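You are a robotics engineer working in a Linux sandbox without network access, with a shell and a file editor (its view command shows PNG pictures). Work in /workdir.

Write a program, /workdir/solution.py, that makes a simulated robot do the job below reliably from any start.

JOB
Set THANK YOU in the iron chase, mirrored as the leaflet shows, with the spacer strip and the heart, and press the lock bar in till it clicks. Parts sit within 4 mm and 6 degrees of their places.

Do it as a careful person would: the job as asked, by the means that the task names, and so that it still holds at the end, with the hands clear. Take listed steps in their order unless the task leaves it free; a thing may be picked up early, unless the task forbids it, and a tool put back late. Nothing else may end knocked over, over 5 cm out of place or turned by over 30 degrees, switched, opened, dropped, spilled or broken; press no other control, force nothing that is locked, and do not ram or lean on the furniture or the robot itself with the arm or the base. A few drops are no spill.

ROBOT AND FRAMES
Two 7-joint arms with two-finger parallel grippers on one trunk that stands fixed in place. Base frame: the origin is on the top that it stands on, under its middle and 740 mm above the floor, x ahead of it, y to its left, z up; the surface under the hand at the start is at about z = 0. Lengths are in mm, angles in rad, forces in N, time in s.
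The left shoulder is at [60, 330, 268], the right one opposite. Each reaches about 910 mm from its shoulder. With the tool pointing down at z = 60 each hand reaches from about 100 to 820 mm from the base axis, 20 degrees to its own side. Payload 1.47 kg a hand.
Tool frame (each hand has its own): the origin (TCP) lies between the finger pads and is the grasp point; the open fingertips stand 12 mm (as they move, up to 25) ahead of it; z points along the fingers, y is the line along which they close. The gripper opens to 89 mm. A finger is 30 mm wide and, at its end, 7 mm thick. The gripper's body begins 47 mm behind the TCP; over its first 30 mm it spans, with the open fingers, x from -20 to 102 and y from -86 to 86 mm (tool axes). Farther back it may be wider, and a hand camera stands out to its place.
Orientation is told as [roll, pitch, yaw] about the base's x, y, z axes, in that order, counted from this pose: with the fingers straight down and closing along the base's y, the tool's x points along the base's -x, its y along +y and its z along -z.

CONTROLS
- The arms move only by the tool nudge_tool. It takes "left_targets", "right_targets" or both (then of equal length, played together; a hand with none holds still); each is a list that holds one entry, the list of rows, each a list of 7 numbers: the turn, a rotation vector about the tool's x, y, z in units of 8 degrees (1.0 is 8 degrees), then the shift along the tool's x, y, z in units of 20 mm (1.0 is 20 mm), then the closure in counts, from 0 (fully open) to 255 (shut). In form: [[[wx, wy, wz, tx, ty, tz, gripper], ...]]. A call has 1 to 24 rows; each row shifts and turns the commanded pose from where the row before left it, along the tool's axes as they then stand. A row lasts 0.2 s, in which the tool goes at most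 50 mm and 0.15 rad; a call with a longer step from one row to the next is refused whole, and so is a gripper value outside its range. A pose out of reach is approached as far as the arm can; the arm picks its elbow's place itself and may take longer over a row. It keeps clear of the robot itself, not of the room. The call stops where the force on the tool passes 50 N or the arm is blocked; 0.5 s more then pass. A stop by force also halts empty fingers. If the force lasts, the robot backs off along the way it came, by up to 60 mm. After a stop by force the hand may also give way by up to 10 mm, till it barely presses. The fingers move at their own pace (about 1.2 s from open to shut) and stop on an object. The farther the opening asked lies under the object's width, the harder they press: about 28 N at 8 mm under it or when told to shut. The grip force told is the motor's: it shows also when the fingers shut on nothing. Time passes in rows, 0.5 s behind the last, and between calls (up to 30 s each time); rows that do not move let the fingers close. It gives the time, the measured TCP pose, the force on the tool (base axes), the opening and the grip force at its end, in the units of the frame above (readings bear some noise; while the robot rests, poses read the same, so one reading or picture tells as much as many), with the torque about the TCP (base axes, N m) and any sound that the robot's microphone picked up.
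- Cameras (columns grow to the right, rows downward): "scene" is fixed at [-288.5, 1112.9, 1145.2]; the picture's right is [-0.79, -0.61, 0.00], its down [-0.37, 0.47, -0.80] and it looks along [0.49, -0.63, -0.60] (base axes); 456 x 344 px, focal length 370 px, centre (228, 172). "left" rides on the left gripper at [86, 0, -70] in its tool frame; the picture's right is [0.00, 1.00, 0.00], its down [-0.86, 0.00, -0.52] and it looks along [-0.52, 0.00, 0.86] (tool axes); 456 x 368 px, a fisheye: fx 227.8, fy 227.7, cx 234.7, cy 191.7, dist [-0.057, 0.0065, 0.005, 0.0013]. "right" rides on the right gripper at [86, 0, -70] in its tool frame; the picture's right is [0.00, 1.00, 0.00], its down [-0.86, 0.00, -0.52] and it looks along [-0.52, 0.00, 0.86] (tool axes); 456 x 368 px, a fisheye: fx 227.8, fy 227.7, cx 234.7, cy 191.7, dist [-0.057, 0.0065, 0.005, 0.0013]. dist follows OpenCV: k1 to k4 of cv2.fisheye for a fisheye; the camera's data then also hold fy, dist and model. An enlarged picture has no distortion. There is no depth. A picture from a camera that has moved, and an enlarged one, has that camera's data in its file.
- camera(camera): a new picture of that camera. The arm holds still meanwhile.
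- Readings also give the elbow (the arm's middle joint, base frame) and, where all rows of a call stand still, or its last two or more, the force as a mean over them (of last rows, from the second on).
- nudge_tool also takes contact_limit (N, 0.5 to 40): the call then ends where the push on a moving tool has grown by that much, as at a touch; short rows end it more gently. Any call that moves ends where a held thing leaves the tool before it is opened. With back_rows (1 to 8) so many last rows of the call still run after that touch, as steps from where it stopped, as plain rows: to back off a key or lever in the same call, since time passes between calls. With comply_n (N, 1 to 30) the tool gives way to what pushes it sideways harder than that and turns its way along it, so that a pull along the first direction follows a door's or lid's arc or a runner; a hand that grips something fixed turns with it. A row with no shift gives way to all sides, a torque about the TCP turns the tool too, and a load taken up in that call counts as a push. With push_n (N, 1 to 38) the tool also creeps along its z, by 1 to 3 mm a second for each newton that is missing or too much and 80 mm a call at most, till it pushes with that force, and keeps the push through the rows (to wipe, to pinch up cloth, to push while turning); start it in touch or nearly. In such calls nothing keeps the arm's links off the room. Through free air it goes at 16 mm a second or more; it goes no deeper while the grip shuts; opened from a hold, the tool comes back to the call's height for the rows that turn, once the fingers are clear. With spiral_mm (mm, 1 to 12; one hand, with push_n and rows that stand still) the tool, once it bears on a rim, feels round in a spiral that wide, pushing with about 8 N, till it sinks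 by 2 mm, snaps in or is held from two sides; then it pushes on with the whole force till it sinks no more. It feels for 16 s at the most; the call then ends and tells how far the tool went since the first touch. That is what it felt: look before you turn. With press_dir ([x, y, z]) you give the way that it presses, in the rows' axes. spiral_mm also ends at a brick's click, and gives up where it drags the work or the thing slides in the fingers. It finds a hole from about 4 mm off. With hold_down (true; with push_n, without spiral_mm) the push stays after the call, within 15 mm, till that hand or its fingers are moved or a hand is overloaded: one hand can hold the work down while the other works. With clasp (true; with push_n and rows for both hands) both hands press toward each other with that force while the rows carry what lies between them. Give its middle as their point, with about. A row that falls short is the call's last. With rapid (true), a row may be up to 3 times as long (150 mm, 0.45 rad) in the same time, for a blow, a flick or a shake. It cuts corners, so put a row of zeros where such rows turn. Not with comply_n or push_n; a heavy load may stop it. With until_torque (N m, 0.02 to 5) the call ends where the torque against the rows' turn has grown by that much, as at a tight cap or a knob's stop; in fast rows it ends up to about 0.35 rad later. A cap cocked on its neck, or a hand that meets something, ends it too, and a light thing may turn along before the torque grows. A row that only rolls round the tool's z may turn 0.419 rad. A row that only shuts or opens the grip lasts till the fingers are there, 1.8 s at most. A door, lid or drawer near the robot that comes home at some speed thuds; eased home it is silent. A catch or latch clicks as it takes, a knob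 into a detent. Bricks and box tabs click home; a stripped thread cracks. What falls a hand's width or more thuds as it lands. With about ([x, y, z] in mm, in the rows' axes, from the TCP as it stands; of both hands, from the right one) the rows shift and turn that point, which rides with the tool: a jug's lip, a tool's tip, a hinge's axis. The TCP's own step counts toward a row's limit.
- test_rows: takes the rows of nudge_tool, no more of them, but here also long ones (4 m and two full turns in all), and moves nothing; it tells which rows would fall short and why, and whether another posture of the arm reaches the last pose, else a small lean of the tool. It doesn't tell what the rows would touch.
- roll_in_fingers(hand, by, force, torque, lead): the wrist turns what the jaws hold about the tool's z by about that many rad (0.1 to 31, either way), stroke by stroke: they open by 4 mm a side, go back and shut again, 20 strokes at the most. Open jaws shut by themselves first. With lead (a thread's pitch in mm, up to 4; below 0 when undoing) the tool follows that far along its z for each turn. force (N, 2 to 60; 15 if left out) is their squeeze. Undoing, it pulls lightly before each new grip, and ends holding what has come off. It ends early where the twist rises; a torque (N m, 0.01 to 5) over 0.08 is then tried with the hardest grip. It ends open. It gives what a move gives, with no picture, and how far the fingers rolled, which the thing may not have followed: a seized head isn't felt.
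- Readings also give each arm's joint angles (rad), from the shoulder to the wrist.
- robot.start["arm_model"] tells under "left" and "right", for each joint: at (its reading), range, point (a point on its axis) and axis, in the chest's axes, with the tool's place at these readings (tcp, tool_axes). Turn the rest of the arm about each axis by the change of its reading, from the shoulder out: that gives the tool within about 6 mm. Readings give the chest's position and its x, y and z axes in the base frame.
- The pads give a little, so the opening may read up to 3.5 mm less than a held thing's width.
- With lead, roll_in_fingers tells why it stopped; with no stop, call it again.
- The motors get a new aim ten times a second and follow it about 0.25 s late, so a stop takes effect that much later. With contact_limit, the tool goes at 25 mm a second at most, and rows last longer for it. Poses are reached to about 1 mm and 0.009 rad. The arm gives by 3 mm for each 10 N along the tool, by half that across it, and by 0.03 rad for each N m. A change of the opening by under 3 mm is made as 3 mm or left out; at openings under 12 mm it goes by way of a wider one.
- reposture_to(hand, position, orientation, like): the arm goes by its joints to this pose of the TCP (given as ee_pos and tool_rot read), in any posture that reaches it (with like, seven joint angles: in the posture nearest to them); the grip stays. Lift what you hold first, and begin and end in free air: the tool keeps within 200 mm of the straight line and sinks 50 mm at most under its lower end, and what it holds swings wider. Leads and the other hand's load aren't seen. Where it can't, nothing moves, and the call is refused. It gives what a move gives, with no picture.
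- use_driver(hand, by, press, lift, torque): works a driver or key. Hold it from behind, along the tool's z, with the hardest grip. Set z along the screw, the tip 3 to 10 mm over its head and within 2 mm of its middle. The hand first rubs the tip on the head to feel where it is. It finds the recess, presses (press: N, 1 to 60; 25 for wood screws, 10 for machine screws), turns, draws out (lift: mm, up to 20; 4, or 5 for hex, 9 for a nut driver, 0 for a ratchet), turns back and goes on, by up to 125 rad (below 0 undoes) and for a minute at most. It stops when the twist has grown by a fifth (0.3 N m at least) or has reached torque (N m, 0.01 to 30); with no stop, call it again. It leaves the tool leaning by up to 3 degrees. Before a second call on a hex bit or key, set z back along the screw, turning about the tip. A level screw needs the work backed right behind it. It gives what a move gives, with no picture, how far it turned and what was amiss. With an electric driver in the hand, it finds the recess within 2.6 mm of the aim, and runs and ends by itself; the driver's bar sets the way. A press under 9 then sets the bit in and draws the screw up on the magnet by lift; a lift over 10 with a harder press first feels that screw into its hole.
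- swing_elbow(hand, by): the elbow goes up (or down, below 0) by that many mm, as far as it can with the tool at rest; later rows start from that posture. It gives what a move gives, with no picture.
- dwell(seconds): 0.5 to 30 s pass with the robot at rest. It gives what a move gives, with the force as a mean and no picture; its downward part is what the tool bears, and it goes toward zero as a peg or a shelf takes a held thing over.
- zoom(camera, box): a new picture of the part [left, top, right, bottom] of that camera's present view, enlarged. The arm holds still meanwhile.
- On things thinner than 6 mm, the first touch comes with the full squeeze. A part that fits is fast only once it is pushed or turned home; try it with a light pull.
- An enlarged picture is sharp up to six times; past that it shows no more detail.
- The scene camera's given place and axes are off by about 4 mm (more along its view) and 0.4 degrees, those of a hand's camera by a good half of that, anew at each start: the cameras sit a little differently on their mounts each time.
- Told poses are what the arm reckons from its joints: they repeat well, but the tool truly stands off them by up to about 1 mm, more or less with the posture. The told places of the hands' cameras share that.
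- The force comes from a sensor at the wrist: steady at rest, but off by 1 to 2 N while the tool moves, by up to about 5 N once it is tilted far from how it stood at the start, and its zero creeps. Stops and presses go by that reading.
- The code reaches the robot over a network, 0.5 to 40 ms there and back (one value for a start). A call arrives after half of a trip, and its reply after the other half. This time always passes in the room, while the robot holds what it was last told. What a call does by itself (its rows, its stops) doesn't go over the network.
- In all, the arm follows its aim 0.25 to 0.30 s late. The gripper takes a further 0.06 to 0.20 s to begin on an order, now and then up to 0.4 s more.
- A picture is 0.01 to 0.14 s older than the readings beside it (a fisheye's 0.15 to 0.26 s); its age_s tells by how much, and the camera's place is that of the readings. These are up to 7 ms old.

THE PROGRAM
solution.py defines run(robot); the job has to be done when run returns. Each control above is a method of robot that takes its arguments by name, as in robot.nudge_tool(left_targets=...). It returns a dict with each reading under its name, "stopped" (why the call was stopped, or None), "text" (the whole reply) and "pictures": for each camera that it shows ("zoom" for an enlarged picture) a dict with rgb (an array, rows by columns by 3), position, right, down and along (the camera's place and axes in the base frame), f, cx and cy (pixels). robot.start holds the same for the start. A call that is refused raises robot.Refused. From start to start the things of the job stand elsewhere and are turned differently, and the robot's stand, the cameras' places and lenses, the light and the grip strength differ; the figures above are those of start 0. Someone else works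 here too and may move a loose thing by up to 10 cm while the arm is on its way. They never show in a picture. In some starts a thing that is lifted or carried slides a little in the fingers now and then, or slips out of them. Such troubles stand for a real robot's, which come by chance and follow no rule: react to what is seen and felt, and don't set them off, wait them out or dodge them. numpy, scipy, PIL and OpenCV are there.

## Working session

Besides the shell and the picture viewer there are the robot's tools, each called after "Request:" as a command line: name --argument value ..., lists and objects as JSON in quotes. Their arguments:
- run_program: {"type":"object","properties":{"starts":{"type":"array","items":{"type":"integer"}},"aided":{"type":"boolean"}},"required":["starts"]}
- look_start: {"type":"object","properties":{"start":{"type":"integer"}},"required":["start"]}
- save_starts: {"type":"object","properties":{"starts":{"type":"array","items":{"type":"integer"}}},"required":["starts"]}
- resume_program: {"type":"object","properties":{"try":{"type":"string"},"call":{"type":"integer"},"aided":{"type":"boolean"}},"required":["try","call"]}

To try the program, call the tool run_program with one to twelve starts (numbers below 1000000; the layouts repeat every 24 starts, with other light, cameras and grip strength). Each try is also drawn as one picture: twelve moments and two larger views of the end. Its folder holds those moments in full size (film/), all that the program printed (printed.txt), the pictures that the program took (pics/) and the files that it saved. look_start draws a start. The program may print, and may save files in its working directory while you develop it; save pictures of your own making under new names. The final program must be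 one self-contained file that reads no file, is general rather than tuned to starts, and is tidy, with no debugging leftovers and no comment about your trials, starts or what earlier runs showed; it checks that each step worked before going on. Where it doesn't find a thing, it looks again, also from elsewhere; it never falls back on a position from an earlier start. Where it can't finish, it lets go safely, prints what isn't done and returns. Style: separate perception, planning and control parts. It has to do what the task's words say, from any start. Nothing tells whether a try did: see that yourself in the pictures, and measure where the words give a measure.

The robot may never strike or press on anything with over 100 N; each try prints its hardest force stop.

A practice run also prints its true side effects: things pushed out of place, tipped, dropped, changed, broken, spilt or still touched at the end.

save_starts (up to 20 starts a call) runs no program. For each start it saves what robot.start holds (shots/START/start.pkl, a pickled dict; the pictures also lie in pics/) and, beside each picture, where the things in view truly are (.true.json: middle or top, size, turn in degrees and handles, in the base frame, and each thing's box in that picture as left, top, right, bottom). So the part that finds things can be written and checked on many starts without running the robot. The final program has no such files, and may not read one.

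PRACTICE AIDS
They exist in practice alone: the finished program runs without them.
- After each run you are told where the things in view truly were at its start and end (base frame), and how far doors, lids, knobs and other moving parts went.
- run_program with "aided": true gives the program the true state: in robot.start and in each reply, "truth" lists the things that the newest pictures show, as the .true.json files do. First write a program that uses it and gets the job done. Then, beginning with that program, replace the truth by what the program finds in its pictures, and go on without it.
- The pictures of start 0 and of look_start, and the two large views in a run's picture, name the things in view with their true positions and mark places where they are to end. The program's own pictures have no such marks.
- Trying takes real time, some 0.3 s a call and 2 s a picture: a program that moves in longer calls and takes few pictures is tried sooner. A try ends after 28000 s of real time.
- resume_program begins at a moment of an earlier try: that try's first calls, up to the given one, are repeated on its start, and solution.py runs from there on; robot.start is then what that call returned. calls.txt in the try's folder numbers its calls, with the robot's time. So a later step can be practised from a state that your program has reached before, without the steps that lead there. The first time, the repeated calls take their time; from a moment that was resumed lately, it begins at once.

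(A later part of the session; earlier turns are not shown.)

Request:
run_program --starts '[212,213,214,215,216,217,218,219,220,221,222,223]' --aided false

```text
start 212: the program ran to its end; ended at 804 s after 537 calls; force stops 0; side effects: none; picture: runs/053_start212/film.png
truly, at the start (base frame, mm): iron chase middle [303.0, 17.0, 18.0], turned -163.0 degrees; letter t block middle [494.0, 321.0, 20.0], turned -67.0 degrees; letter h block middle [375.0, -110.0, 20.0], turned 98.0 degrees; letter a block middle [200.0, 330.0, 17.0], turned 70.0 degrees; letter n block middle [201.0, 197.0, 18.0], turned -62.0 degrees; letter k block middle [295.0, 546.0, 20.0], turned -155.0 degrees; letter y block middle [323.0, 272.0, 20.0], turned 94.0 degrees; letter o block middle [217.0, 516.0, 20.0], turned 82.0 degrees; letter u block middle [218.0, -343.0, 20.0], turned 17.0 degrees; heart block middle [530.0, -178.0, 16.0], turned -10.0 degrees; spacer strip middle [351.0, 160.0, 17.0], turned 155.0 degrees; lock bar middle [419.0, 353.0, 16.0], turned 79.0 degrees; green work mat middle [360.0, 100.0, 4.0], turned -90.0 degrees; letter l block middle [360.0, 460.0, 20.0], turned -100.0 degrees; letter e block middle [275.0, 320.0, 20.0], turned -86.0 degrees; receipt printer plug middle [820.0, -70.0, 186.0], turned 90.0 degrees
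truly, at the end (base frame, mm): iron chase middle [303.0, 17.0, 18.0], turned -163.0 degrees; letter t block middle [258.0, -33.0, 24.0], turned -163.0 degrees; letter h block middle [284.0, -25.0, 24.0], turned -163.0 degrees; letter a block middle [312.0, -16.0, 24.0], turned -163.0 degrees; letter n block middle [340.0, -8.0, 24.0], turned 17.0 degrees; letter k block middle [367.0, 0.0, 24.0], turned -163.0 degrees; letter y block middle [244.0, 16.0, 24.0], turned -163.0 degrees; letter o block middle [272.0, 25.0, 24.0], turned -163.0 degrees; letter u block middle [300.0, 34.0, 24.0], turned -163.0 degrees; heart block middle [339.0, 45.0, 24.0], turned -163.0 degrees; spacer strip middle [305.0, 8.0, 21.0], turned -163.0 degrees; lock bar middle [289.0, 62.0, 23.0], turned -163.0 degrees
Again: the arm does not get there.
Again: the arm does not get there.
THANK YOU is set and locked.

start 213: the program ran to its end; ended at 796 s after 542 calls; force stops 0; side effects: none; picture: runs/053_start213/film.png
truly, at the start (base frame, mm): iron chase middle [172.0, 198.0, 18.0], turned 89.0 degrees; letter t block middle [164.0, 417.0, 20.0], turned 4.0 degrees; letter h block middle [279.0, -25.0, 20.0], turned 86.0 degrees; letter a block middle [371.0, 559.0, 20.0], turned -97.0 degrees; letter n block middle [198.0, 28.0, 20.0], turned -112.0 degrees; letter k block middle [450.0, 579.0, 20.0], turned -170.0 degrees; letter y block middle [334.0, 620.0, 20.0], turned 93.0 degrees; letter o block middle [250.0, 639.0, 20.0], turned 13.0 degrees; letter u block middle [173.0, -132.0, 20.0], turned 49.0 degrees; heart block middle [349.0, -81.0, 20.0], turned 168.0 degrees; spacer strip middle [384.0, 297.0, 17.0], turned -87.0 degrees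; lock bar middle [375.0, 426.0, 16.0], turned -156.0 degrees; till plug middle [770.0, -380.0, 186.0], turned 90.0 degrees; outlet box middle [770.0, -380.0, 172.0], turned 90.0 degrees; receipt printer cord middle [856.0, -44.0, 172.0]; letter l block middle [310.0, 560.0, 20.0], turned -100.0 degrees
truly, at the end (base frame, mm): iron chase middle [172.0, 199.0, 18.0], turned 89.0 degrees; letter t block middle [139.0, 257.0, 24.0], turned 89.0 degrees; letter h block middle [138.0, 229.0, 24.0], turned 89.0 degrees; letter a block middle [138.0, 200.0, 24.0], turned 89.0 degrees; letter n block middle [137.0, 170.0, 24.0], turned -91.0 degrees; letter k block middle [137.0, 143.0, 24.0], turned 89.0 degrees; letter y block middle [190.0, 255.0, 24.0], turned 89.0 degrees; letter o block middle [189.0, 225.0, 24.0], turned -91.0 degrees; letter u block middle [189.0, 196.0, 24.0], turned 89.0 degrees; heart block middle [188.0, 155.0, 24.0], turned 89.0 degrees; spacer strip middle [163.0, 199.0, 21.0], turned -91.0 degrees; lock bar middle [219.0, 198.0, 23.0], turned 89.0 degrees; letter l block middle [310.0, 560.0, 20.0], turned -100.0 degrees
THANK YOU is set and locked.

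start 214: the program ran to its end; ended at 761 s after 517 calls; force stops 0; side effects: none; picture: runs/053_start214/film.png
truly, at the start (base frame, mm): iron chase middle [302.0, -9.0, 18.0], turned 77.0 degrees; letter t block middle [199.0, 302.0, 17.0], turned 50.0 degrees; letter h block middle [458.0, -447.0, 20.0], turned 65.0 degrees; letter a block middle [493.0, 253.0, 20.0], turned -2.0 degrees; letter n block middle [152.0, -34.0, 12.0], turned 178.0 degrees; letter k block middle [362.0, 133.0, 20.0], turned -18.0 degrees; letter y block middle [474.0, 184.0, 20.0], turned 159.0 degrees; letter o block middle [215.0, 200.0, 20.0], turned 20.0 degrees; letter u block middle [234.0, -452.0, 20.0], turned -67.0 degrees; heart block middle [364.0, -297.0, 20.0], turned -99.0 degrees; spacer strip middle [504.0, 373.0, 17.0], turned 101.0 degrees; lock bar middle [417.0, 404.0, 16.0], turned -89.0 degrees; wood type leaflet middle [640.0, 148.0, 133.0], turned -89.0 degrees; letter l block middle [360.0, 310.0, 20.0], turned -100.0 degrees; green work mat middle [360.0, -50.0, 4.0], turned -90.0 degrees; letter e block middle [275.0, 170.0, 20.0], turned -86.0 degrees
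truly, at the end (base frame, mm): iron chase middle [302.0, -9.0, 18.0], turned 77.0 degrees; letter t block middle [281.0, 54.0, 24.0], turned 77.0 degrees; letter h block middle [275.0, 28.0, 24.0], turned 77.0 degrees; letter a block middle [269.0, -1.0, 24.0], turned 77.0 degrees; letter n block middle [263.0, -30.0, 24.0], turned -103.0 degrees; letter k block middle [256.0, -57.0, 24.0], turned 77.0 degrees; letter y block middle [331.0, 43.0, 24.0], turned 77.0 degrees; letter o block middle [325.0, 14.0, 24.0], turned 77.0 degrees; letter u block middle [318.0, -15.0, 24.0], turned 77.0 degrees; heart block middle [309.0, -55.0, 24.0], turned 77.0 degrees; spacer strip middle [294.0, -7.0, 21.0], turned 77.0 degrees; lock bar middle [348.0, -19.0, 23.0], turned -103.0 degrees
THANK YOU is set and locked.

start 215: the program ran to its end; ended at 915 s after 648 calls; force stops 0; side effects: none; picture: runs/053_start215/film.png
truly, at the start (base frame, mm): iron chase middle [219.0, 58.0, 18.0], turned 23.0 degrees; letter t block middle [359.0, 195.0, 20.0], turned -11.0 degrees; letter h block middle [491.0, -81.0, 20.0], turned -24.0 degrees; letter a block middle [349.0, 562.0, 20.0], turned 86.0 degrees; letter n block middle [206.0, 267.0, 20.0], turned -32.0 degrees; letter k block middle [194.0, 474.0, 18.0], turned 69.0 degrees; letter y block middle [477.0, 291.0, 20.0], turned -142.0 degrees; letter o block middle [485.0, 449.0, 20.0], turned 101.0 degrees; letter u block middle [308.0, -75.0, 20.0], turned 59.0 degrees; heart block middle [492.0, -180.0, 20.0], turned 28.0 degrees; spacer strip middle [200.0, 386.0, 17.0], turned 3.0 degrees; lock bar middle [426.0, 553.0, 16.0], turned 104.0 degrees; green work mat middle [353.0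, 113.0, 4.0], turned -90.0 degrees; letter l block middle [353.0, 473.0, 20.0], turned -100.0 degrees; receipt printer plug middle [820.0, -20.0, 186.0], turned 90.0 degrees; outlet box middle [820.0, -20.0, 172.0], turned 90.0 degrees
truly, at the end (base frame, mm): iron chase middle [219.0, 58.0, 18.0], turned 23.0 degrees; letter t block middle [258.0, 112.0, 24.0], turned 23.0 degrees; letter h block middle [233.0, 101.0, 24.0], turned -157.0 degrees; letter a block middle [206.0, 90.0, 24.0], turned 23.0 degrees; letter n block middle [179.0, 78.0, 24.0], turned -157.0 degrees; letter k block middle [152.0, 67.0, 24.0], turned 23.0 degrees; letter y block middle [278.0, 64.0, 24.0], turned 23.0 degrees; letter o block middle [250.0, 53.0, 24.0], turned 23.0 degrees; letter u block middle [224.0, 41.0, 24.0], turned 23.0 degrees; heart block middle [186.0, 26.0, 24.0], turned 23.0 degrees; spacer strip middle [216.0, 66.0, 21.0], turned 23.0 degrees; lock bar middle [237.0, 15.0, 23.0], turned -157.0 degrees
Again: the fingers missed the T.
Again: the arm does not get there.
Again: the K is not where it was.
Again: the O slipped out.
Again: the heart slipped out.
THANK YOU is set and locked.

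start 216: the program ran to its end; ended at 855 s after 579 calls; force stops 0; side effects: none; picture: runs/053_start216/film.png
truly, at the start (base frame, mm): iron chase middle [295.0, 150.0, 18.0], turned -90.0 degrees; letter t block middle [494.0, 337.0, 20.0], turned -112.0 degrees; letter h block middle [349.0, -5.0, 20.0], turned -102.0 degrees; letter a block middle [195.0, 473.0, 16.0], turned -158.0 degrees; letter n block middle [137.0, 35.0, 12.0], turned -172.0 degrees; letter k block middle [221.0, 561.0, 20.0], turned 134.0 degrees; letter y block middle [339.0, 359.0, 20.0], turned -84.0 degrees; letter o block middle [416.0, 303.0, 20.0], turned -75.0 degrees; letter u block middle [238.0, -94.0, 20.0], turned -6.0 degrees; heart block middle [357.0, -91.0, 20.0], turned -75.0 degrees; spacer strip middle [207.0, 305.0, 17.0], turned 158.0 degrees; lock bar middle [399.0, 413.0, 16.0], turned 89.0 degrees; letter l block middle [360.0, 510.0, 20.0], turned -100.0 degrees; green work mat middle [360.0, 150.0, 4.0], turned -90.0 degrees; letter e block middle [275.0, 370.0, 20.0], turned -86.0 degrees; wood type leaflet middle [634.0, 340.0, 133.0], turned -90.0 degrees
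truly, at the end (base frame, mm): iron chase middle [295.0, 150.0, 18.0], turned -90.0 degrees; letter t block middle [329.0, 92.0, 24.0], turned -90.0 degrees; letter h block middle [329.0, 120.0, 24.0], turned 90.0 degrees; letter a block middle [329.0, 149.0, 24.0], turned -90.0 degrees; letter n block middle [329.0, 178.0, 24.0], turned 90.0 degrees; letter k block middle [329.0, 206.0, 24.0], turned -90.0 degrees; letter y block middle [278.0, 93.0, 24.0], turned -90.0 degrees; letter o block middle [278.0, 123.0, 24.0], turned 90.0 degrees; letter u block middle [278.0, 152.0, 24.0], turned -90.0 degrees; heart block middle [278.0, 192.0, 24.0], turned -90.0 degrees; spacer strip middle [304.0, 150.0, 21.0], turned -90.0 degrees; lock bar middle [248.0, 150.0, 23.0], turned -90.0 degrees
Again: the H does not lie right in its slot.
Again: the arm does not get there.
Again: the arm does not get there.
Again: the arm does not get there.
Again: the arm does not get there.
THANK YOU is set and locked.

start 217: the program ran to its end; ended at 1132 s after 798 calls; force stops 0; side effects: none; picture: runs/053_start217/film.png
truly, at the start (base frame, mm): iron chase middle [190.0, 101.0, 18.0], turned -7.0 degrees; letter t block middle [152.0, 613.0, 18.0], turned -155.0 degrees; letter h block middle [375.0, 117.0, 20.0], turned 157.0 degrees; letter a block middle [447.0, 300.0, 20.0], turned -145.0 degrees; letter n block middle [89.0, 226.0, 12.0], turned -163.0 degrees; letter k block middle [314.0, 624.0, 20.0], turned -139.0 degrees; letter y block middle [226.0, 585.0, 20.0], turned 157.0 degrees; letter o block middle [447.0, 566.0, 20.0], turned -71.0 degrees; letter u block middle [147.0, -174.0, 17.0], turned 138.0 degrees; heart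 block middle [312.0, -87.0, 20.0], turned -62.0 degrees; spacer strip middle [381.0, 225.0, 17.0], turned 104.0 degrees; lock bar middle [447.0, 456.0, 16.0], turned 100.0 degrees; receipt printer plug middle [770.0, 30.0, 186.0], turned 90.0 degrees; outlet box middle [770.0, 30.0, 172.0], turned 90.0 degrees; letter l block middle [310.0, 560.0, 20.0], turned -100.0 degrees; green work mat middle [310.0, 200.0, 4.0], turned -90.0 degrees
truly, at the end (base frame, mm): iron chase middle [190.0, 101.0, 18.0], turned -7.0 degrees; letter t block middle [251.0, 128.0, 24.0], turned -7.0 degrees; letter h block middle [224.0, 131.0, 24.0], turned -7.0 degrees; letter a block middle [195.0, 135.0, 24.0], turned -7.0 degrees; letter n block middle [166.0, 139.0, 24.0], turned 173.0 degrees; letter k block middle [138.0, 142.0, 24.0], turned -7.0 degrees; letter y block middle [244.0, 77.0, 24.0], turned -7.0 degrees; letter o block middle [215.0, 81.0, 24.0], turned 173.0 degrees; letter u block middle [186.0, 84.0, 24.0], turned -7.0 degrees; heart block middle [145.0, 89.0, 24.0], turned -6.0 degrees; spacer strip middle [192.0, 110.0, 21.0], turned -7.0 degrees; lock bar middle [476.0, 390.0, 8.0], turned 88.0 degrees; letter l block middle [310.0, 560.0, 20.0], turned -100.0 degrees
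Again: the T slipped out.
Again: the K slipped out.
Again: the lock bar slipped out.
Again: there is no way to take the lock bar.
Again: the lock bar is not where it was.
Again: the lock bar is not where it was.
Not done: lock bar, the click; the lock bar is nowhere to be seen.

start 218: the program ran to its end; ended at 895 s after 625 calls; force stops 0; side effects: none; picture: runs/053_start218/film.png
truly, at the start (base frame, mm): iron chase middle [207.0, 140.0, 17.0], turned -95.0 degrees; letter t block middle [226.0, 587.0, 20.0], turned -41.0 degrees; letter h block middle [359.0, -22.0, 20.0], turned 124.0 degrees; letter a block middle [200.0, 338.0, 17.0], turned -44.0 degrees; letter n block middle [275.0, 300.0, 20.0], turned -94.0 degrees; letter k block middle [335.0, 421.0, 20.0], turned 163.0 degrees; letter y block middle [401.0, 195.0, 20.0], turned 163.0 degrees; letter o block middle [492.0, 379.0, 20.0], turned -125.0 degrees; letter u block middle [41.0, -138.0, 12.0], turned -133.0 degrees; heart block middle [486.0, 19.0, 20.0], turned -134.0 degrees; spacer strip middle [192.0, 474.0, 5.0], turned 93.0 degrees; lock bar middle [469.0, 524.0, 16.0], turned -137.0 degrees; green work mat middle [360.0, 150.0, 4.0], turned -90.0 degrees; letter e block middle [275.0, 370.0, 20.0], turned -86.0 degrees; letter l block middle [360.0, 510.0, 20.0], turned -100.0 degrees; receipt printer plug middle [820.0, -20.0, 186.0], turned 90.0 degrees
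truly, at the end (base frame, mm): iron chase middle [207.0, 139.0, 17.0], turned -95.0 degrees; letter t block middle [235.0, 79.0, 26.0], turned -95.0 degrees; letter h block middle [237.0, 107.0, 27.0], turned -95.0 degrees; letter a block middle [240.0, 136.0, 27.0], turned -95.0 degrees; letter n block middle [242.0, 165.0, 27.0], turned -95.0 degrees; letter k block middle [245.0, 193.0, 27.0], turned -95.0 degrees; letter y block middle [184.0, 84.0, 21.0], turned -95.0 degrees; letter o block middle [187.0, 114.0, 21.0], turned -95.0 degrees; letter u block middle [189.0, 143.0, 22.0], turned -95.0 degrees; heart block middle [193.0, 184.0, 22.0], turned -95.0 degrees; spacer strip middle [215.0, 138.0, 22.0], turned -95.0 degrees; lock bar middle [159.0, 143.0, 17.0], turned 85.0 degrees
Again: the arm does not get there.
Again: the arm does not get there.
THANK YOU is set and locked.

start 219: the program ran to its end; ended at 723 s after 507 calls; force stops 0; side effects: none; picture: runs/053_start219/film.png
truly, at the start (base frame, mm): iron chase middle [261.0, -18.0, 18.0], turned -22.0 degrees; letter t block middle [336.0, 206.0, 20.0], turned -98.0 degrees; letter h block middle [405.0, -335.0, 20.0], turned 143.0 degrees; letter a block middle [380.0, 480.0, 20.0], turned 9.0 degrees; letter n block middle [196.0, 124.0, 17.0], turned 140.0 degrees; letter k block middle [442.0, 218.0, 20.0], turned 102.0 degrees; letter y block middle [491.0, 93.0, 20.0], turned 89.0 degrees; letter o block middle [209.0, 367.0, 20.0], turned -178.0 degrees; letter u block middle [294.0, -408.0, 20.0], turned 149.0 degrees; heart block middle [501.0, -39.0, 20.0], turned 51.0 degrees; spacer strip middle [415.0, 98.0, 17.0], turned -116.0 degrees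; lock bar middle [462.0, 461.0, 16.0], turned 93.0 degrees; letter l block middle [356.0, 409.0, 20.0], turned -99.0 degrees; wood type leaflet middle [644.0, 272.0, 133.0], turned -90.0 degrees; letter e block middle [273.0, 268.0, 20.0], turned -85.0 degrees; receipt printer plug middle [820.0, -120.0, 186.0], turned 90.0 degrees
truly, at the end (base frame, mm): iron chase middle [262.0, -18.0, 18.0], turned -22.0 degrees; letter t block middle [328.0, -8.0, 24.0], turned -22.0 degrees; letter h block middle [302.0, 3.0, 24.0], turned -22.0 degrees; letter a block middle [275.0, 13.0, 24.0], turned -22.0 degrees; letter n block middle [248.0, 24.0, 24.0], turned -22.0 degrees; letter k block middle [222.0, 35.0, 24.0], turned -22.0 degrees; letter y block middle [308.0, -55.0, 24.0], turned -22.0 degrees; letter o block middle [281.0, -44.0, 24.0], turned 158.0 degrees; letter u block middle [254.0, -33.0, 24.0], turned -22.0 degrees; heart block middle [216.0, -18.0, 24.0], turned -22.0 degrees; spacer strip middle [266.0, -10.0, 21.0], turned 158.0 degrees; lock bar middle [244.0, -62.0, 23.0], turned -22.0 degrees
THANK YOU is set and locked.

start 220: the program ran to its end; ended at 802 s after 521 calls; force stops 0; side effects: none; picture: runs/053_start220/film.png
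truly, at the start (base frame, mm): iron chase middle [234.0, 99.0, 18.0], turned -90.0 degrees; letter t block middle [230.0, 232.0, 20.0], turned 128.0 degrees; letter h block middle [371.0, -164.0, 20.0], turned -32.0 degrees; letter a block middle [195.0, 310.0, 18.0], turned -43.0 degrees; letter n block middle [304.0, -57.0, 20.0], turned -38.0 degrees; letter k block middle [440.0, 378.0, 20.0], turned -59.0 degrees; letter y block middle [366.0, 250.0, 20.0], turned -138.0 degrees; letter o block middle [383.0, 92.0, 20.0], turned -69.0 degrees; letter u block middle [193.0, -470.0, 12.0], turned 18.0 degrees; heart block middle [537.0, -45.0, 16.0], turned -61.0 degrees; spacer strip middle [492.0, 207.0, 17.0], turned 89.0 degrees; lock bar middle [433.0, 484.0, 16.0], turned 109.0 degrees; green work mat middle [356.0, 67.0, 4.0], turned -90.0 degrees; letter l block middle [354.0, 427.0, 20.0], turned -99.0 degrees; wood type leaflet middle [626.0, 247.0, 133.0], turned -91.0 degrees; letter e block middle [270.0, 286.0, 20.0], turned -85.0 degrees
truly, at the end (base frame, mm): iron chase middle [234.0, 99.0, 18.0], turned -90.0 degrees; letter t block middle [269.0, 42.0, 24.0], turned -90.0 degrees; letter h block middle [269.0, 69.0, 24.0], turned 90.0 degrees; letter a block middle [268.0, 98.0, 24.0], turned -90.0 degrees; letter n block middle [268.0, 128.0, 24.0], turned 90.0 degrees; letter k block middle [268.0, 156.0, 24.0], turned -90.0 degrees; letter y block middle [218.0, 42.0, 24.0], turned -90.0 degrees; letter o block middle [218.0, 72.0, 24.0], turned 90.0 degrees; letter u block middle [217.0, 101.0, 24.0], turned -90.0 degrees; heart block middle [217.0, 142.0, 24.0], turned -90.0 degrees; spacer strip middle [243.0, 99.0, 21.0], turned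 -90.0 degrees; lock bar middle [187.0, 99.0, 23.0], turned -89.0 degrees
THANK YOU is set and locked.

start 221: the program ran to its end; ended at 605 s after 438 calls; force stops 0; side effects: none; picture: runs/053_start221/film.png
truly, at the start (base frame, mm): iron chase middle [238.0, -11.0, 18.0], turned 75.0 degrees; letter t block middle [487.0, 394.0, 20.0], turned -72.0 degrees; letter h block middle [533.0, 38.0, 15.0], turned 151.0 degrees; letter a block middle [295.0, 551.0, 20.0], turned -27.0 degrees; letter n block middle [294.0, 274.0, 20.0], turned 22.0 degrees; letter k block middle [223.0, 451.0, 20.0], turned 9.0 degrees; letter y block middle [392.0, 296.0, 20.0], turned 37.0 degrees; letter o block middle [492.0, 481.0, 20.0], turned -115.0 degrees; letter u block middle [296.0, -326.0, 16.0], turned -4.0 degrees; heart block middle [482.0, -41.0, 20.0], turned -123.0 degrees; spacer strip middle [472.0, 176.0, 17.0], turned 66.0 degrees; lock bar middle [440.0, 500.0, 19.0], turned -95.0 degrees; letter e block middle [275.0, 370.0, 20.0], turned -86.0 degrees; letter l block middle [360.0, 510.0, 20.0], turned -100.0 degrees; wood type leaflet middle [634.0, 340.0, 133.0], turned -90.0 degrees; green work mat middle [360.0, 150.0, 4.0], turned -90.0 degrees
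truly, at the end (base frame, mm): iron chase middle [238.0, -11.0, 18.0], turned 75.0 degrees; letter t block middle [220.0, 53.0, 24.0], turned 75.0 degrees; letter h block middle [213.0, 27.0, 24.0], turned 75.0 degrees; letter a block middle [205.0, -1.0, 24.0], turned 75.0 degrees; letter n block middle [198.0, -30.0, 24.0], turned 75.0 degrees; letter k block middle [190.0, -58.0, 24.0], turned 75.0 degrees; letter y block middle [269.0, 40.0, 24.0], turned 75.0 degrees; letter o block middle [261.0, 11.0, 24.0], turned -105.0 degrees; letter u block middle [254.0, -17.0, 24.0], turned 75.0 degrees; heart block middle [243.0, -56.0, 24.0], turned 75.0 degrees; spacer strip middle [230.0, -9.0, 21.0], turned 75.0 degrees; lock bar middle [283.0, -23.0, 23.0], turned -105.0 degrees
THANK YOU is set and locked.

start 222: the program ran to its end; ended at 848 s after 563 calls; force stops 0; side effects: none; picture: runs/053_start222/film.png
truly, at the start (base frame, mm): iron chase middle [150.0, -499.0, 17.0], turned 167.0 degrees; letter t block middle [153.0, 127.0, 20.0], turned -139.0 degrees; letter h block middle [448.0, -343.0, 20.0], turned 91.0 degrees; letter a block middle [167.0, 184.0, 20.0], turned 121.0 degrees; letter n block middle [154.0, -73.0, 20.0], turned 16.0 degrees; letter k block middle [226.0, 217.0, 20.0], turned -2.0 degrees; letter y block middle [148.0, 61.0, 20.0], turned -136.0 degrees; letter o block middle [276.0, 23.0, 20.0], turned 99.0 degrees; letter u block middle [240.0, -644.0, 20.0], turned 24.0 degrees; heart block middle [346.0, -358.0, 20.0], turned -63.0 degrees; spacer strip middle [408.0, -132.0, 17.0], turned -128.0 degrees; lock bar middle [382.0, 150.0, 16.0], turned -121.0 degrees; wood type leaflet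 middle [588.0, -22.0, 133.0], turned -91.0 degrees; green work mat middle [303.0, -220.0, 4.0], turned -89.0 degrees; letter e block middle [213.0, -2.0, 20.0], turned -85.0 degrees; outlet box middle [770.0, -370.0, 172.0], turned 90.0 degrees
truly, at the end (base frame, mm): iron chase middle [149.0, -499.0, 17.0], turned 167.0 degrees; letter t block middle [85.0, -520.0, 18.0], turned 167.0 degrees; letter h block middle [112.0, -526.0, 20.0], turned 167.0 degrees; letter a block middle [140.0, -532.0, 22.0], turned 168.0 degrees; letter n block middle [169.0, -538.0, 24.0], turned -12.0 degrees; letter k block middle [196.0, -544.0, 26.0], turned 167.0 degrees; letter y block middle [97.0, -470.0, 19.0], turned 167.0 degrees; letter o block middle [126.0, -476.0, 21.0], turned 167.0 degrees; letter u block middle [154.0, -483.0, 23.0], turned 167.0 degrees; heart block middle [194.0, -491.0, 26.0], turned 167.0 degrees; spacer strip middle [146.0, -507.0, 20.0], turned -13.0 degrees; lock bar middle [159.0, -453.0, 23.0], turned 167.0 degrees
Again: the arm was held up.
Again: the U has slid too far in the fingers.
THANK YOU is set and locked.

start 223: the program ran to its end; ended at 951 s after 642 calls; force stops 0; side effects: none; picture: runs/053_start223/film.png
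truly, at the start (base frame, mm): iron chase middle [217.0, 5.0, 18.0], turned -177.0 degrees; letter t block middle [293.0, 162.0, 20.0], turned 39.0 degrees; letter h block middle [403.0, -112.0, 20.0], turned -1.0 degrees; letter a block middle [152.0, 219.0, 18.0], turned 49.0 degrees; letter n block middle [185.0, 131.0, 20.0], turned 46.0 degrees; letter k block middle [440.0, 313.0, 20.0], turned 166.0 degrees; letter y block middle [293.0, 290.0, 20.0], turned 69.0 degrees; letter o block middle [285.0, 418.0, 20.0], turned 45.0 degrees; letter u block middle [227.0, -354.0, 20.0], turned -88.0 degrees; heart block middle [384.0, -284.0, 20.0], turned -44.0 degrees; spacer strip middle [162.0, 419.0, 17.0], turned 169.0 degrees; lock bar middle [388.0, 184.0, 16.0], turned 119.0 degrees; green work mat middle [310.0, 0.0, 4.0], turned -90.0 degrees; wood type leaflet middle [582.0, 179.0, 133.0], turned -93.0 degrees; letter l block middle [310.0, 360.0, 20.0], turned -100.0 degrees; receipt printer plug middle [770.0, -170.0, 186.0], turned 90.0 degrees
truly, at the end (base frame, mm): iron chase middle [217.0, 5.0, 18.0], turned -177.0 degrees; letter t block middle [161.0, -33.0, 24.0], turned -177.0 degrees; letter h block middle [189.0, -31.0, 24.0], turned -177.0 degrees; letter a block middle [218.0, -29.0, 24.0], turned -177.0 degrees; letter n block middle [247.0, -28.0, 24.0], turned -177.0 degrees; letter k block middle [275.0, -26.0, 24.0], turned -177.0 degrees; letter y block middle [159.0, 18.0, 24.0], turned -176.0 degrees; letter o block middle [189.0, 20.0, 24.0], turned -177.0 degrees; letter u block middle [218.0, 22.0, 24.0], turned -177.0 degrees; heart block middle [259.0, 24.0, 24.0], turned -176.0 degrees; spacer strip middle [218.0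, -4.0, 21.0], turned 3.0 degrees; lock bar middle [214.0, 52.0, 23.0], turned -177.0 degrees
Again: the fingers missed the A.
Again: the K slipped out.
Again: the arm does not get there.
Again: the heart slipped out.
THANK YOU is set and locked.
```

```bash
cd /workdir && cp solution.py dev/final_053.py && cat dev/ends.py && head -3 dev/ends/050.txt && ls runs/053_start217 && ls runs/053_start217/pics | tail -40 && cat runs/053_start217/printed.txt
```

```text
import sys,numpy as np
ns={}; exec(open('/workdir/src/a_geometry.py').read(),ns)
S=dict(ns['BLOCKS'],spacer=ns['SPACER'],bar=ns['LOCK_BAR'])
for l in open(sys.argv[1]):
    w=l.split(); c=np.array(w[1].split(','),float); a=np.radians(c[3]); R=np.array([[np.cos(a),np.sin(a)],[-np.sin(a),np.cos(a)]])
    worst=(0,'');ang=0;seen=set()
    for n,v in zip(w[2::2],w[3::2]):
        v=np.array(v.split(','),float); s=S[n]; seen.add(s)
        want=ns['slot_of'](s)[:2,3]-ns['PLAY']/2*(bool(s.relief),1)   # centred in the play
        d=np.linalg.norm(R@(v[:2]-c[:2])-want); worst=max(worst,(d,n))
        p=180 if s.reversible else 360; ang=max(ang,abs((v[3]-c[3]+p/2)%p-p/2))
    print(w[0],'worst %.1f mm (%s), %.0f deg'%(*worst,ang),'not listed:',[s.name for s in ns['STEPS'] if s not in seen])
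200 238,29,18,-82 T 280,-23,24,-82 H 276,4,24,98 A 272,33,24,-82 N 268,62,24,98 K 264,89,24,-82 Y 230,-30,24,-82 O 226,-1,24,98 U 221,28,24,-82 heart 216,68,24,-82 spacer 247,30,21,-82 bar 192,22,23,98
201 157,-42,17,173 T 95,-69,18,173 H 122,-73,21,173 A 151,-76,23,173 N 180,-80,25,-7 K 208,-83,28,173 Y 102,-19,19,173 O 131,-22,21,-7 U 160,-26,24,173 heart 201,-31,27,173 spacer 154,-51,21,-7 bar 162,4,23,-6
202 251,67,18,-172 T 200,25,24,-172 H 227,29,24,8 A 256,33,24,-172 N 285,37,24,-172 K 312,41,24,-172 Y 193,75,24,-172 O 222,80,24,8 U 251,84,24,-172 heart 292,90,24,-172 spacer 252,58,21,8 bar 245,113,23,8
calls.txt
film
film.png
pics
printed.txt
solution.py
828_zoom.json
828_zoom.png
829_zoom.json
829_zoom.png
830_zoom.json
830_zoom.png
831_zoom.json
831_zoom.png
832_zoom.json
832_zoom.png
833_zoom.json
833_zoom.png
834_zoom.json
834_zoom.png
835_zoom.json
835_zoom.png
836_zoom.json
836_zoom.png
837_zoom.json
837_zoom.png
838_zoom.json
838_zoom.png
839_zoom.json
839_zoom.png
840_zoom.json
840_zoom.png
841_zoom.json
841_zoom.png
844_zoom.json
844_zoom.png
845_zoom.json
845_zoom.png
846_zoom.json
846_zoom.png
847_zoom.json
847_zoom.png
848_zoom.json
848_zoom.png
849_zoom.json
849_zoom.png
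Again: the T slipped out.
Again: the K slipped out.
Again: the lock bar slipped out.
Again: there is no way to take the lock bar.
Again: the lock bar is not where it was.
Again: the lock bar is not where it was.
Not done: lock bar, the click; the lock bar is nowhere to be seen.
```

View /workdir/runs/053_start217/film.png

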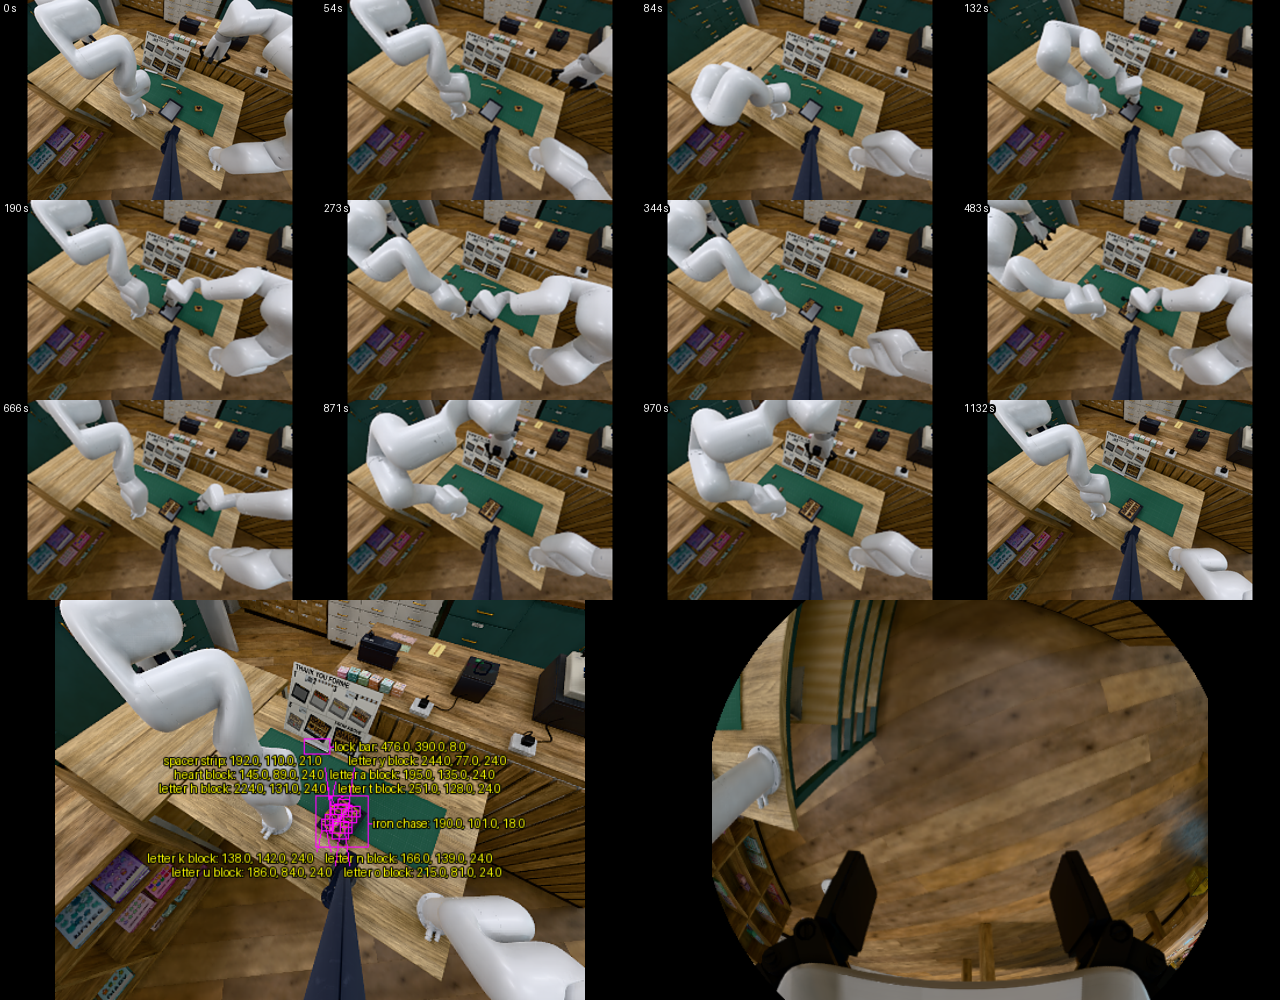

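```bash
cd /workdir && cat > dev/ends/053.txt <<'EOF'
212 303,17,18,-163 T 258,-33,24,-163 H 284,-25,24,-163 A 312,-16,24,-163 N 340,-8,24,17 K 367,0,24,-163 Y 244,16,24,-163 O 272,25,24,-163 U 300,34,24,-163 heart 339,45,24,-163 spacer 305,8,21,-163 bar 289,62,23,-163
213 172,199,18,89 T 139,257,24,89 H 138,229,24,89 A 138,200,24,89 N 137,170,24,-91 K 137,143,24,89 Y 190,255,24,89 O 189,225,24,-91 U 189,196,24,89 heart 188,155,24,89 spacer 163,199,21,-91 bar 219,198,23,89
214 302,-9,18,77 T 281,54,24,77 H 275,28,24,77 A 269,-1,24,77 N 263,-30,24,-103 K 256,-57,24,77 Y 331,43,24,77 O 325,14,24,77 U 318,-15,24,77 heart 309,-55,24,77 spacer 294,-7,21,77 bar 348,-19,23,-103
215 219,58,18,23 T 258,112,24,23 H 233,101,24,-157 A 206,90,24,23 N 179,78,24,-157 K 152,67,24,23 Y 278,64,24,23 O 250,53,24,23 U 224,41,24,23 heart 186,26,24,23 spacer 216,66,21,23 bar 237,15,23,-157
216 295,150,18,-90 T 329,92,24,-90 H 329,120,24,90 A 329,149,24,-90 N 329,178,24,90 K 329,206,24,-90 Y 278,93,24,-90 O 278,123,24,90 U 278,152,24,-90 heart 278,192,24,-90 spacer 304,150,21,-90 bar 248,150,23,-90
217 190,101,18,-7 T 251,128,24,-7 H 224,131,24,-7 A 195,135,24,-7 N 166,139,24,173 K 138,142,24,-7 Y 244,77,24,-7 O 215,81,24,173 U 186,84,24,-7 heart 145,89,24,-6 spacer 192,110,21,-7 bar 476,390,8,88
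218 207,139,17,-95 T 235,79,26,-95 H 237,107,27,-95 A 240,136,27,-95 N 242,165,27,-95 K 245,193,27,-95 Y 184,84,21,-95 O 187,114,21,-95 U 189,143,22,-95 heart 193,184,22,-95 spacer 215,138,22,-95 bar 159,143,17,85
219 262,-18,18,-22 T 328,-8,24,-22 H 302,3,24,-22 A 275,13,24,-22 N 248,24,24,-22 K 222,35,24,-22 Y 308,-55,24,-22 O 281,-44,24,158 U 254,-33,24,-22 heart 216,-18,24,-22 spacer 266,-10,21,158 bar 244,-62,23,-22
220 234,99,18,-90 T 269,42,24,-90 H 269,69,24,90 A 268,98,24,-90 N 268,128,24,90 K 268,156,24,-90 Y 218,42,24,-90 O 218,72,24,90 U 217,101,24,-90 heart 217,142,24,-90 spacer 243,99,21,-90 bar 187,99,23,-89
221 238,-11,18,75 T 220,53,24,75 H 213,27,24,75 A 205,-1,24,75 N 198,-30,24,75 K 190,-58,24,75 Y 269,40,24,75 O 261,11,24,-105 U 254,-17,24,75 heart 243,-56,24,75 spacer 230,-9,21,75 bar 283,-23,23,-105
222 149,-499,17,167 T 85,-520,18,167 H 112,-526,20,167 A 140,-532,22,168 N 169,-538,24,-12 K 196,-544,26,167 Y 97,-470,19,167 O 126,-476,21,167 U 154,-483,23,167 heart 194,-491,26,167 spacer 146,-507,20,-13 bar 159,-453,23,167
223 217,5,18,-177 T 161,-33,24,-177 H 189,-31,24,-177 A 218,-29,24,-177 N 247,-28,24,-177 K 275,-26,24,-177 Y 159,18,24,-176 O 189,20,24,-177 U 218,22,24,-177 heart 259,24,24,-176 spacer 218,-4,21,3 bar 214,52,23,-177
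EOF
python3 dev/ends.py dev/ends/053.txt; grep -n "" runs/053_start217/calls.txt | sed -n '590,800p' | grep -v zoom | cut -c1-120 | head -90
```

```text
212 worst 1.9 mm (N), 0 deg not listed: []
213 worst 1.1 mm (H), 0 deg not listed: []
214 worst 1.7 mm (Y), 0 deg not listed: []
215 worst 1.5 mm (K), 0 deg not listed: []
216 worst 1.6 mm (N), 0 deg not listed: []
217 worst 444.3 mm (bar), 85 deg not listed: []
218 worst 1.7 mm (bar), 0 deg not listed: []
219 worst 1.2 mm (O), 0 deg not listed: []
220 worst 2.0 mm (Y), 1 deg not listed: []
221 worst 1.7 mm (Y), 0 deg not listed: []
222 worst 1.8 mm (T), 1 deg not listed: []
223 worst 2.1 mm (Y), 1 deg not listed: []
599:599 889.3 s test_rows
600:600 893.1 s nudge_tool
606:606 895.1 s test_rows
607:607 898.7 s nudge_tool
608:608 898.7 s test_rows
609:609 904.1 s nudge_tool
610:610 905.1 s nudge_tool
625:625 918.7 s test_rows
626:626 922.5 s nudge_tool
633:633 925.3 s test_rows
634:634 930.6 s nudge_tool
635:635 931.6 s nudge_tool
638:638 934.1 s test_rows
639:639 938.2 s nudge_tool
646:646 950.1 s test_rows
647:647 955.5 s nudge_tool
648:648 957.7 s nudge_tool
649:649 957.7 s test_rows
650:650 963.1 s nudge_tool
651:651 964.0 s nudge_tool
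664:664 977.9 s test_rows
665:665 981.7 s nudge_tool
671:671 983.9 s test_rows
672:672 987.4 s nudge_tool
673:673 987.5 s test_rows
674:674 992.9 s nudge_tool
675:675 993.8 s nudge_tool
689:689 1005.4 s test_rows
690:690 1009.2 s nudge_tool
698:698 1013.3 s test_rows
699:699 1018.5 s nudge_tool
708:708 1033.3 s test_rows
709:709 1038.7 s nudge_tool
710:710 1040.7 s nudge_tool
711:711 1042.3 s swing_elbow
726:726 1059.1 s test_rows
727:727 1064.5 s nudge_tool
728:728 1067.6 s nudge_tool
733:733 1068.2 s test_rows
734:734 1071.8 s nudge_tool
742:742 1074.7 s test_rows
743:743 1079.7 s nudge_tool
749:749 1080.7 s test_rows
750:750 1085.7 s nudge_tool
756:756 1087.4 s test_rows
757:757 1092.8 s nudge_tool
758:758 1093.5 s nudge_tool
759:759 1093.6 s test_rows
760:760 1096.8 s nudge_tool
765:765 1098.5 s test_rows
766:766 1101.7 s nudge_tool
771:771 1102.3 s test_rows
772:772 1106.3 s nudge_tool
773:773 1106.3 s test_rows
774:774 1109.9 s nudge_tool
789:789 1119.0 s test_rows
790:790 1124.3 s nudge_tool
797:797 1128.2 s test_rows
798:798 1131.5 s nudge_tool
```

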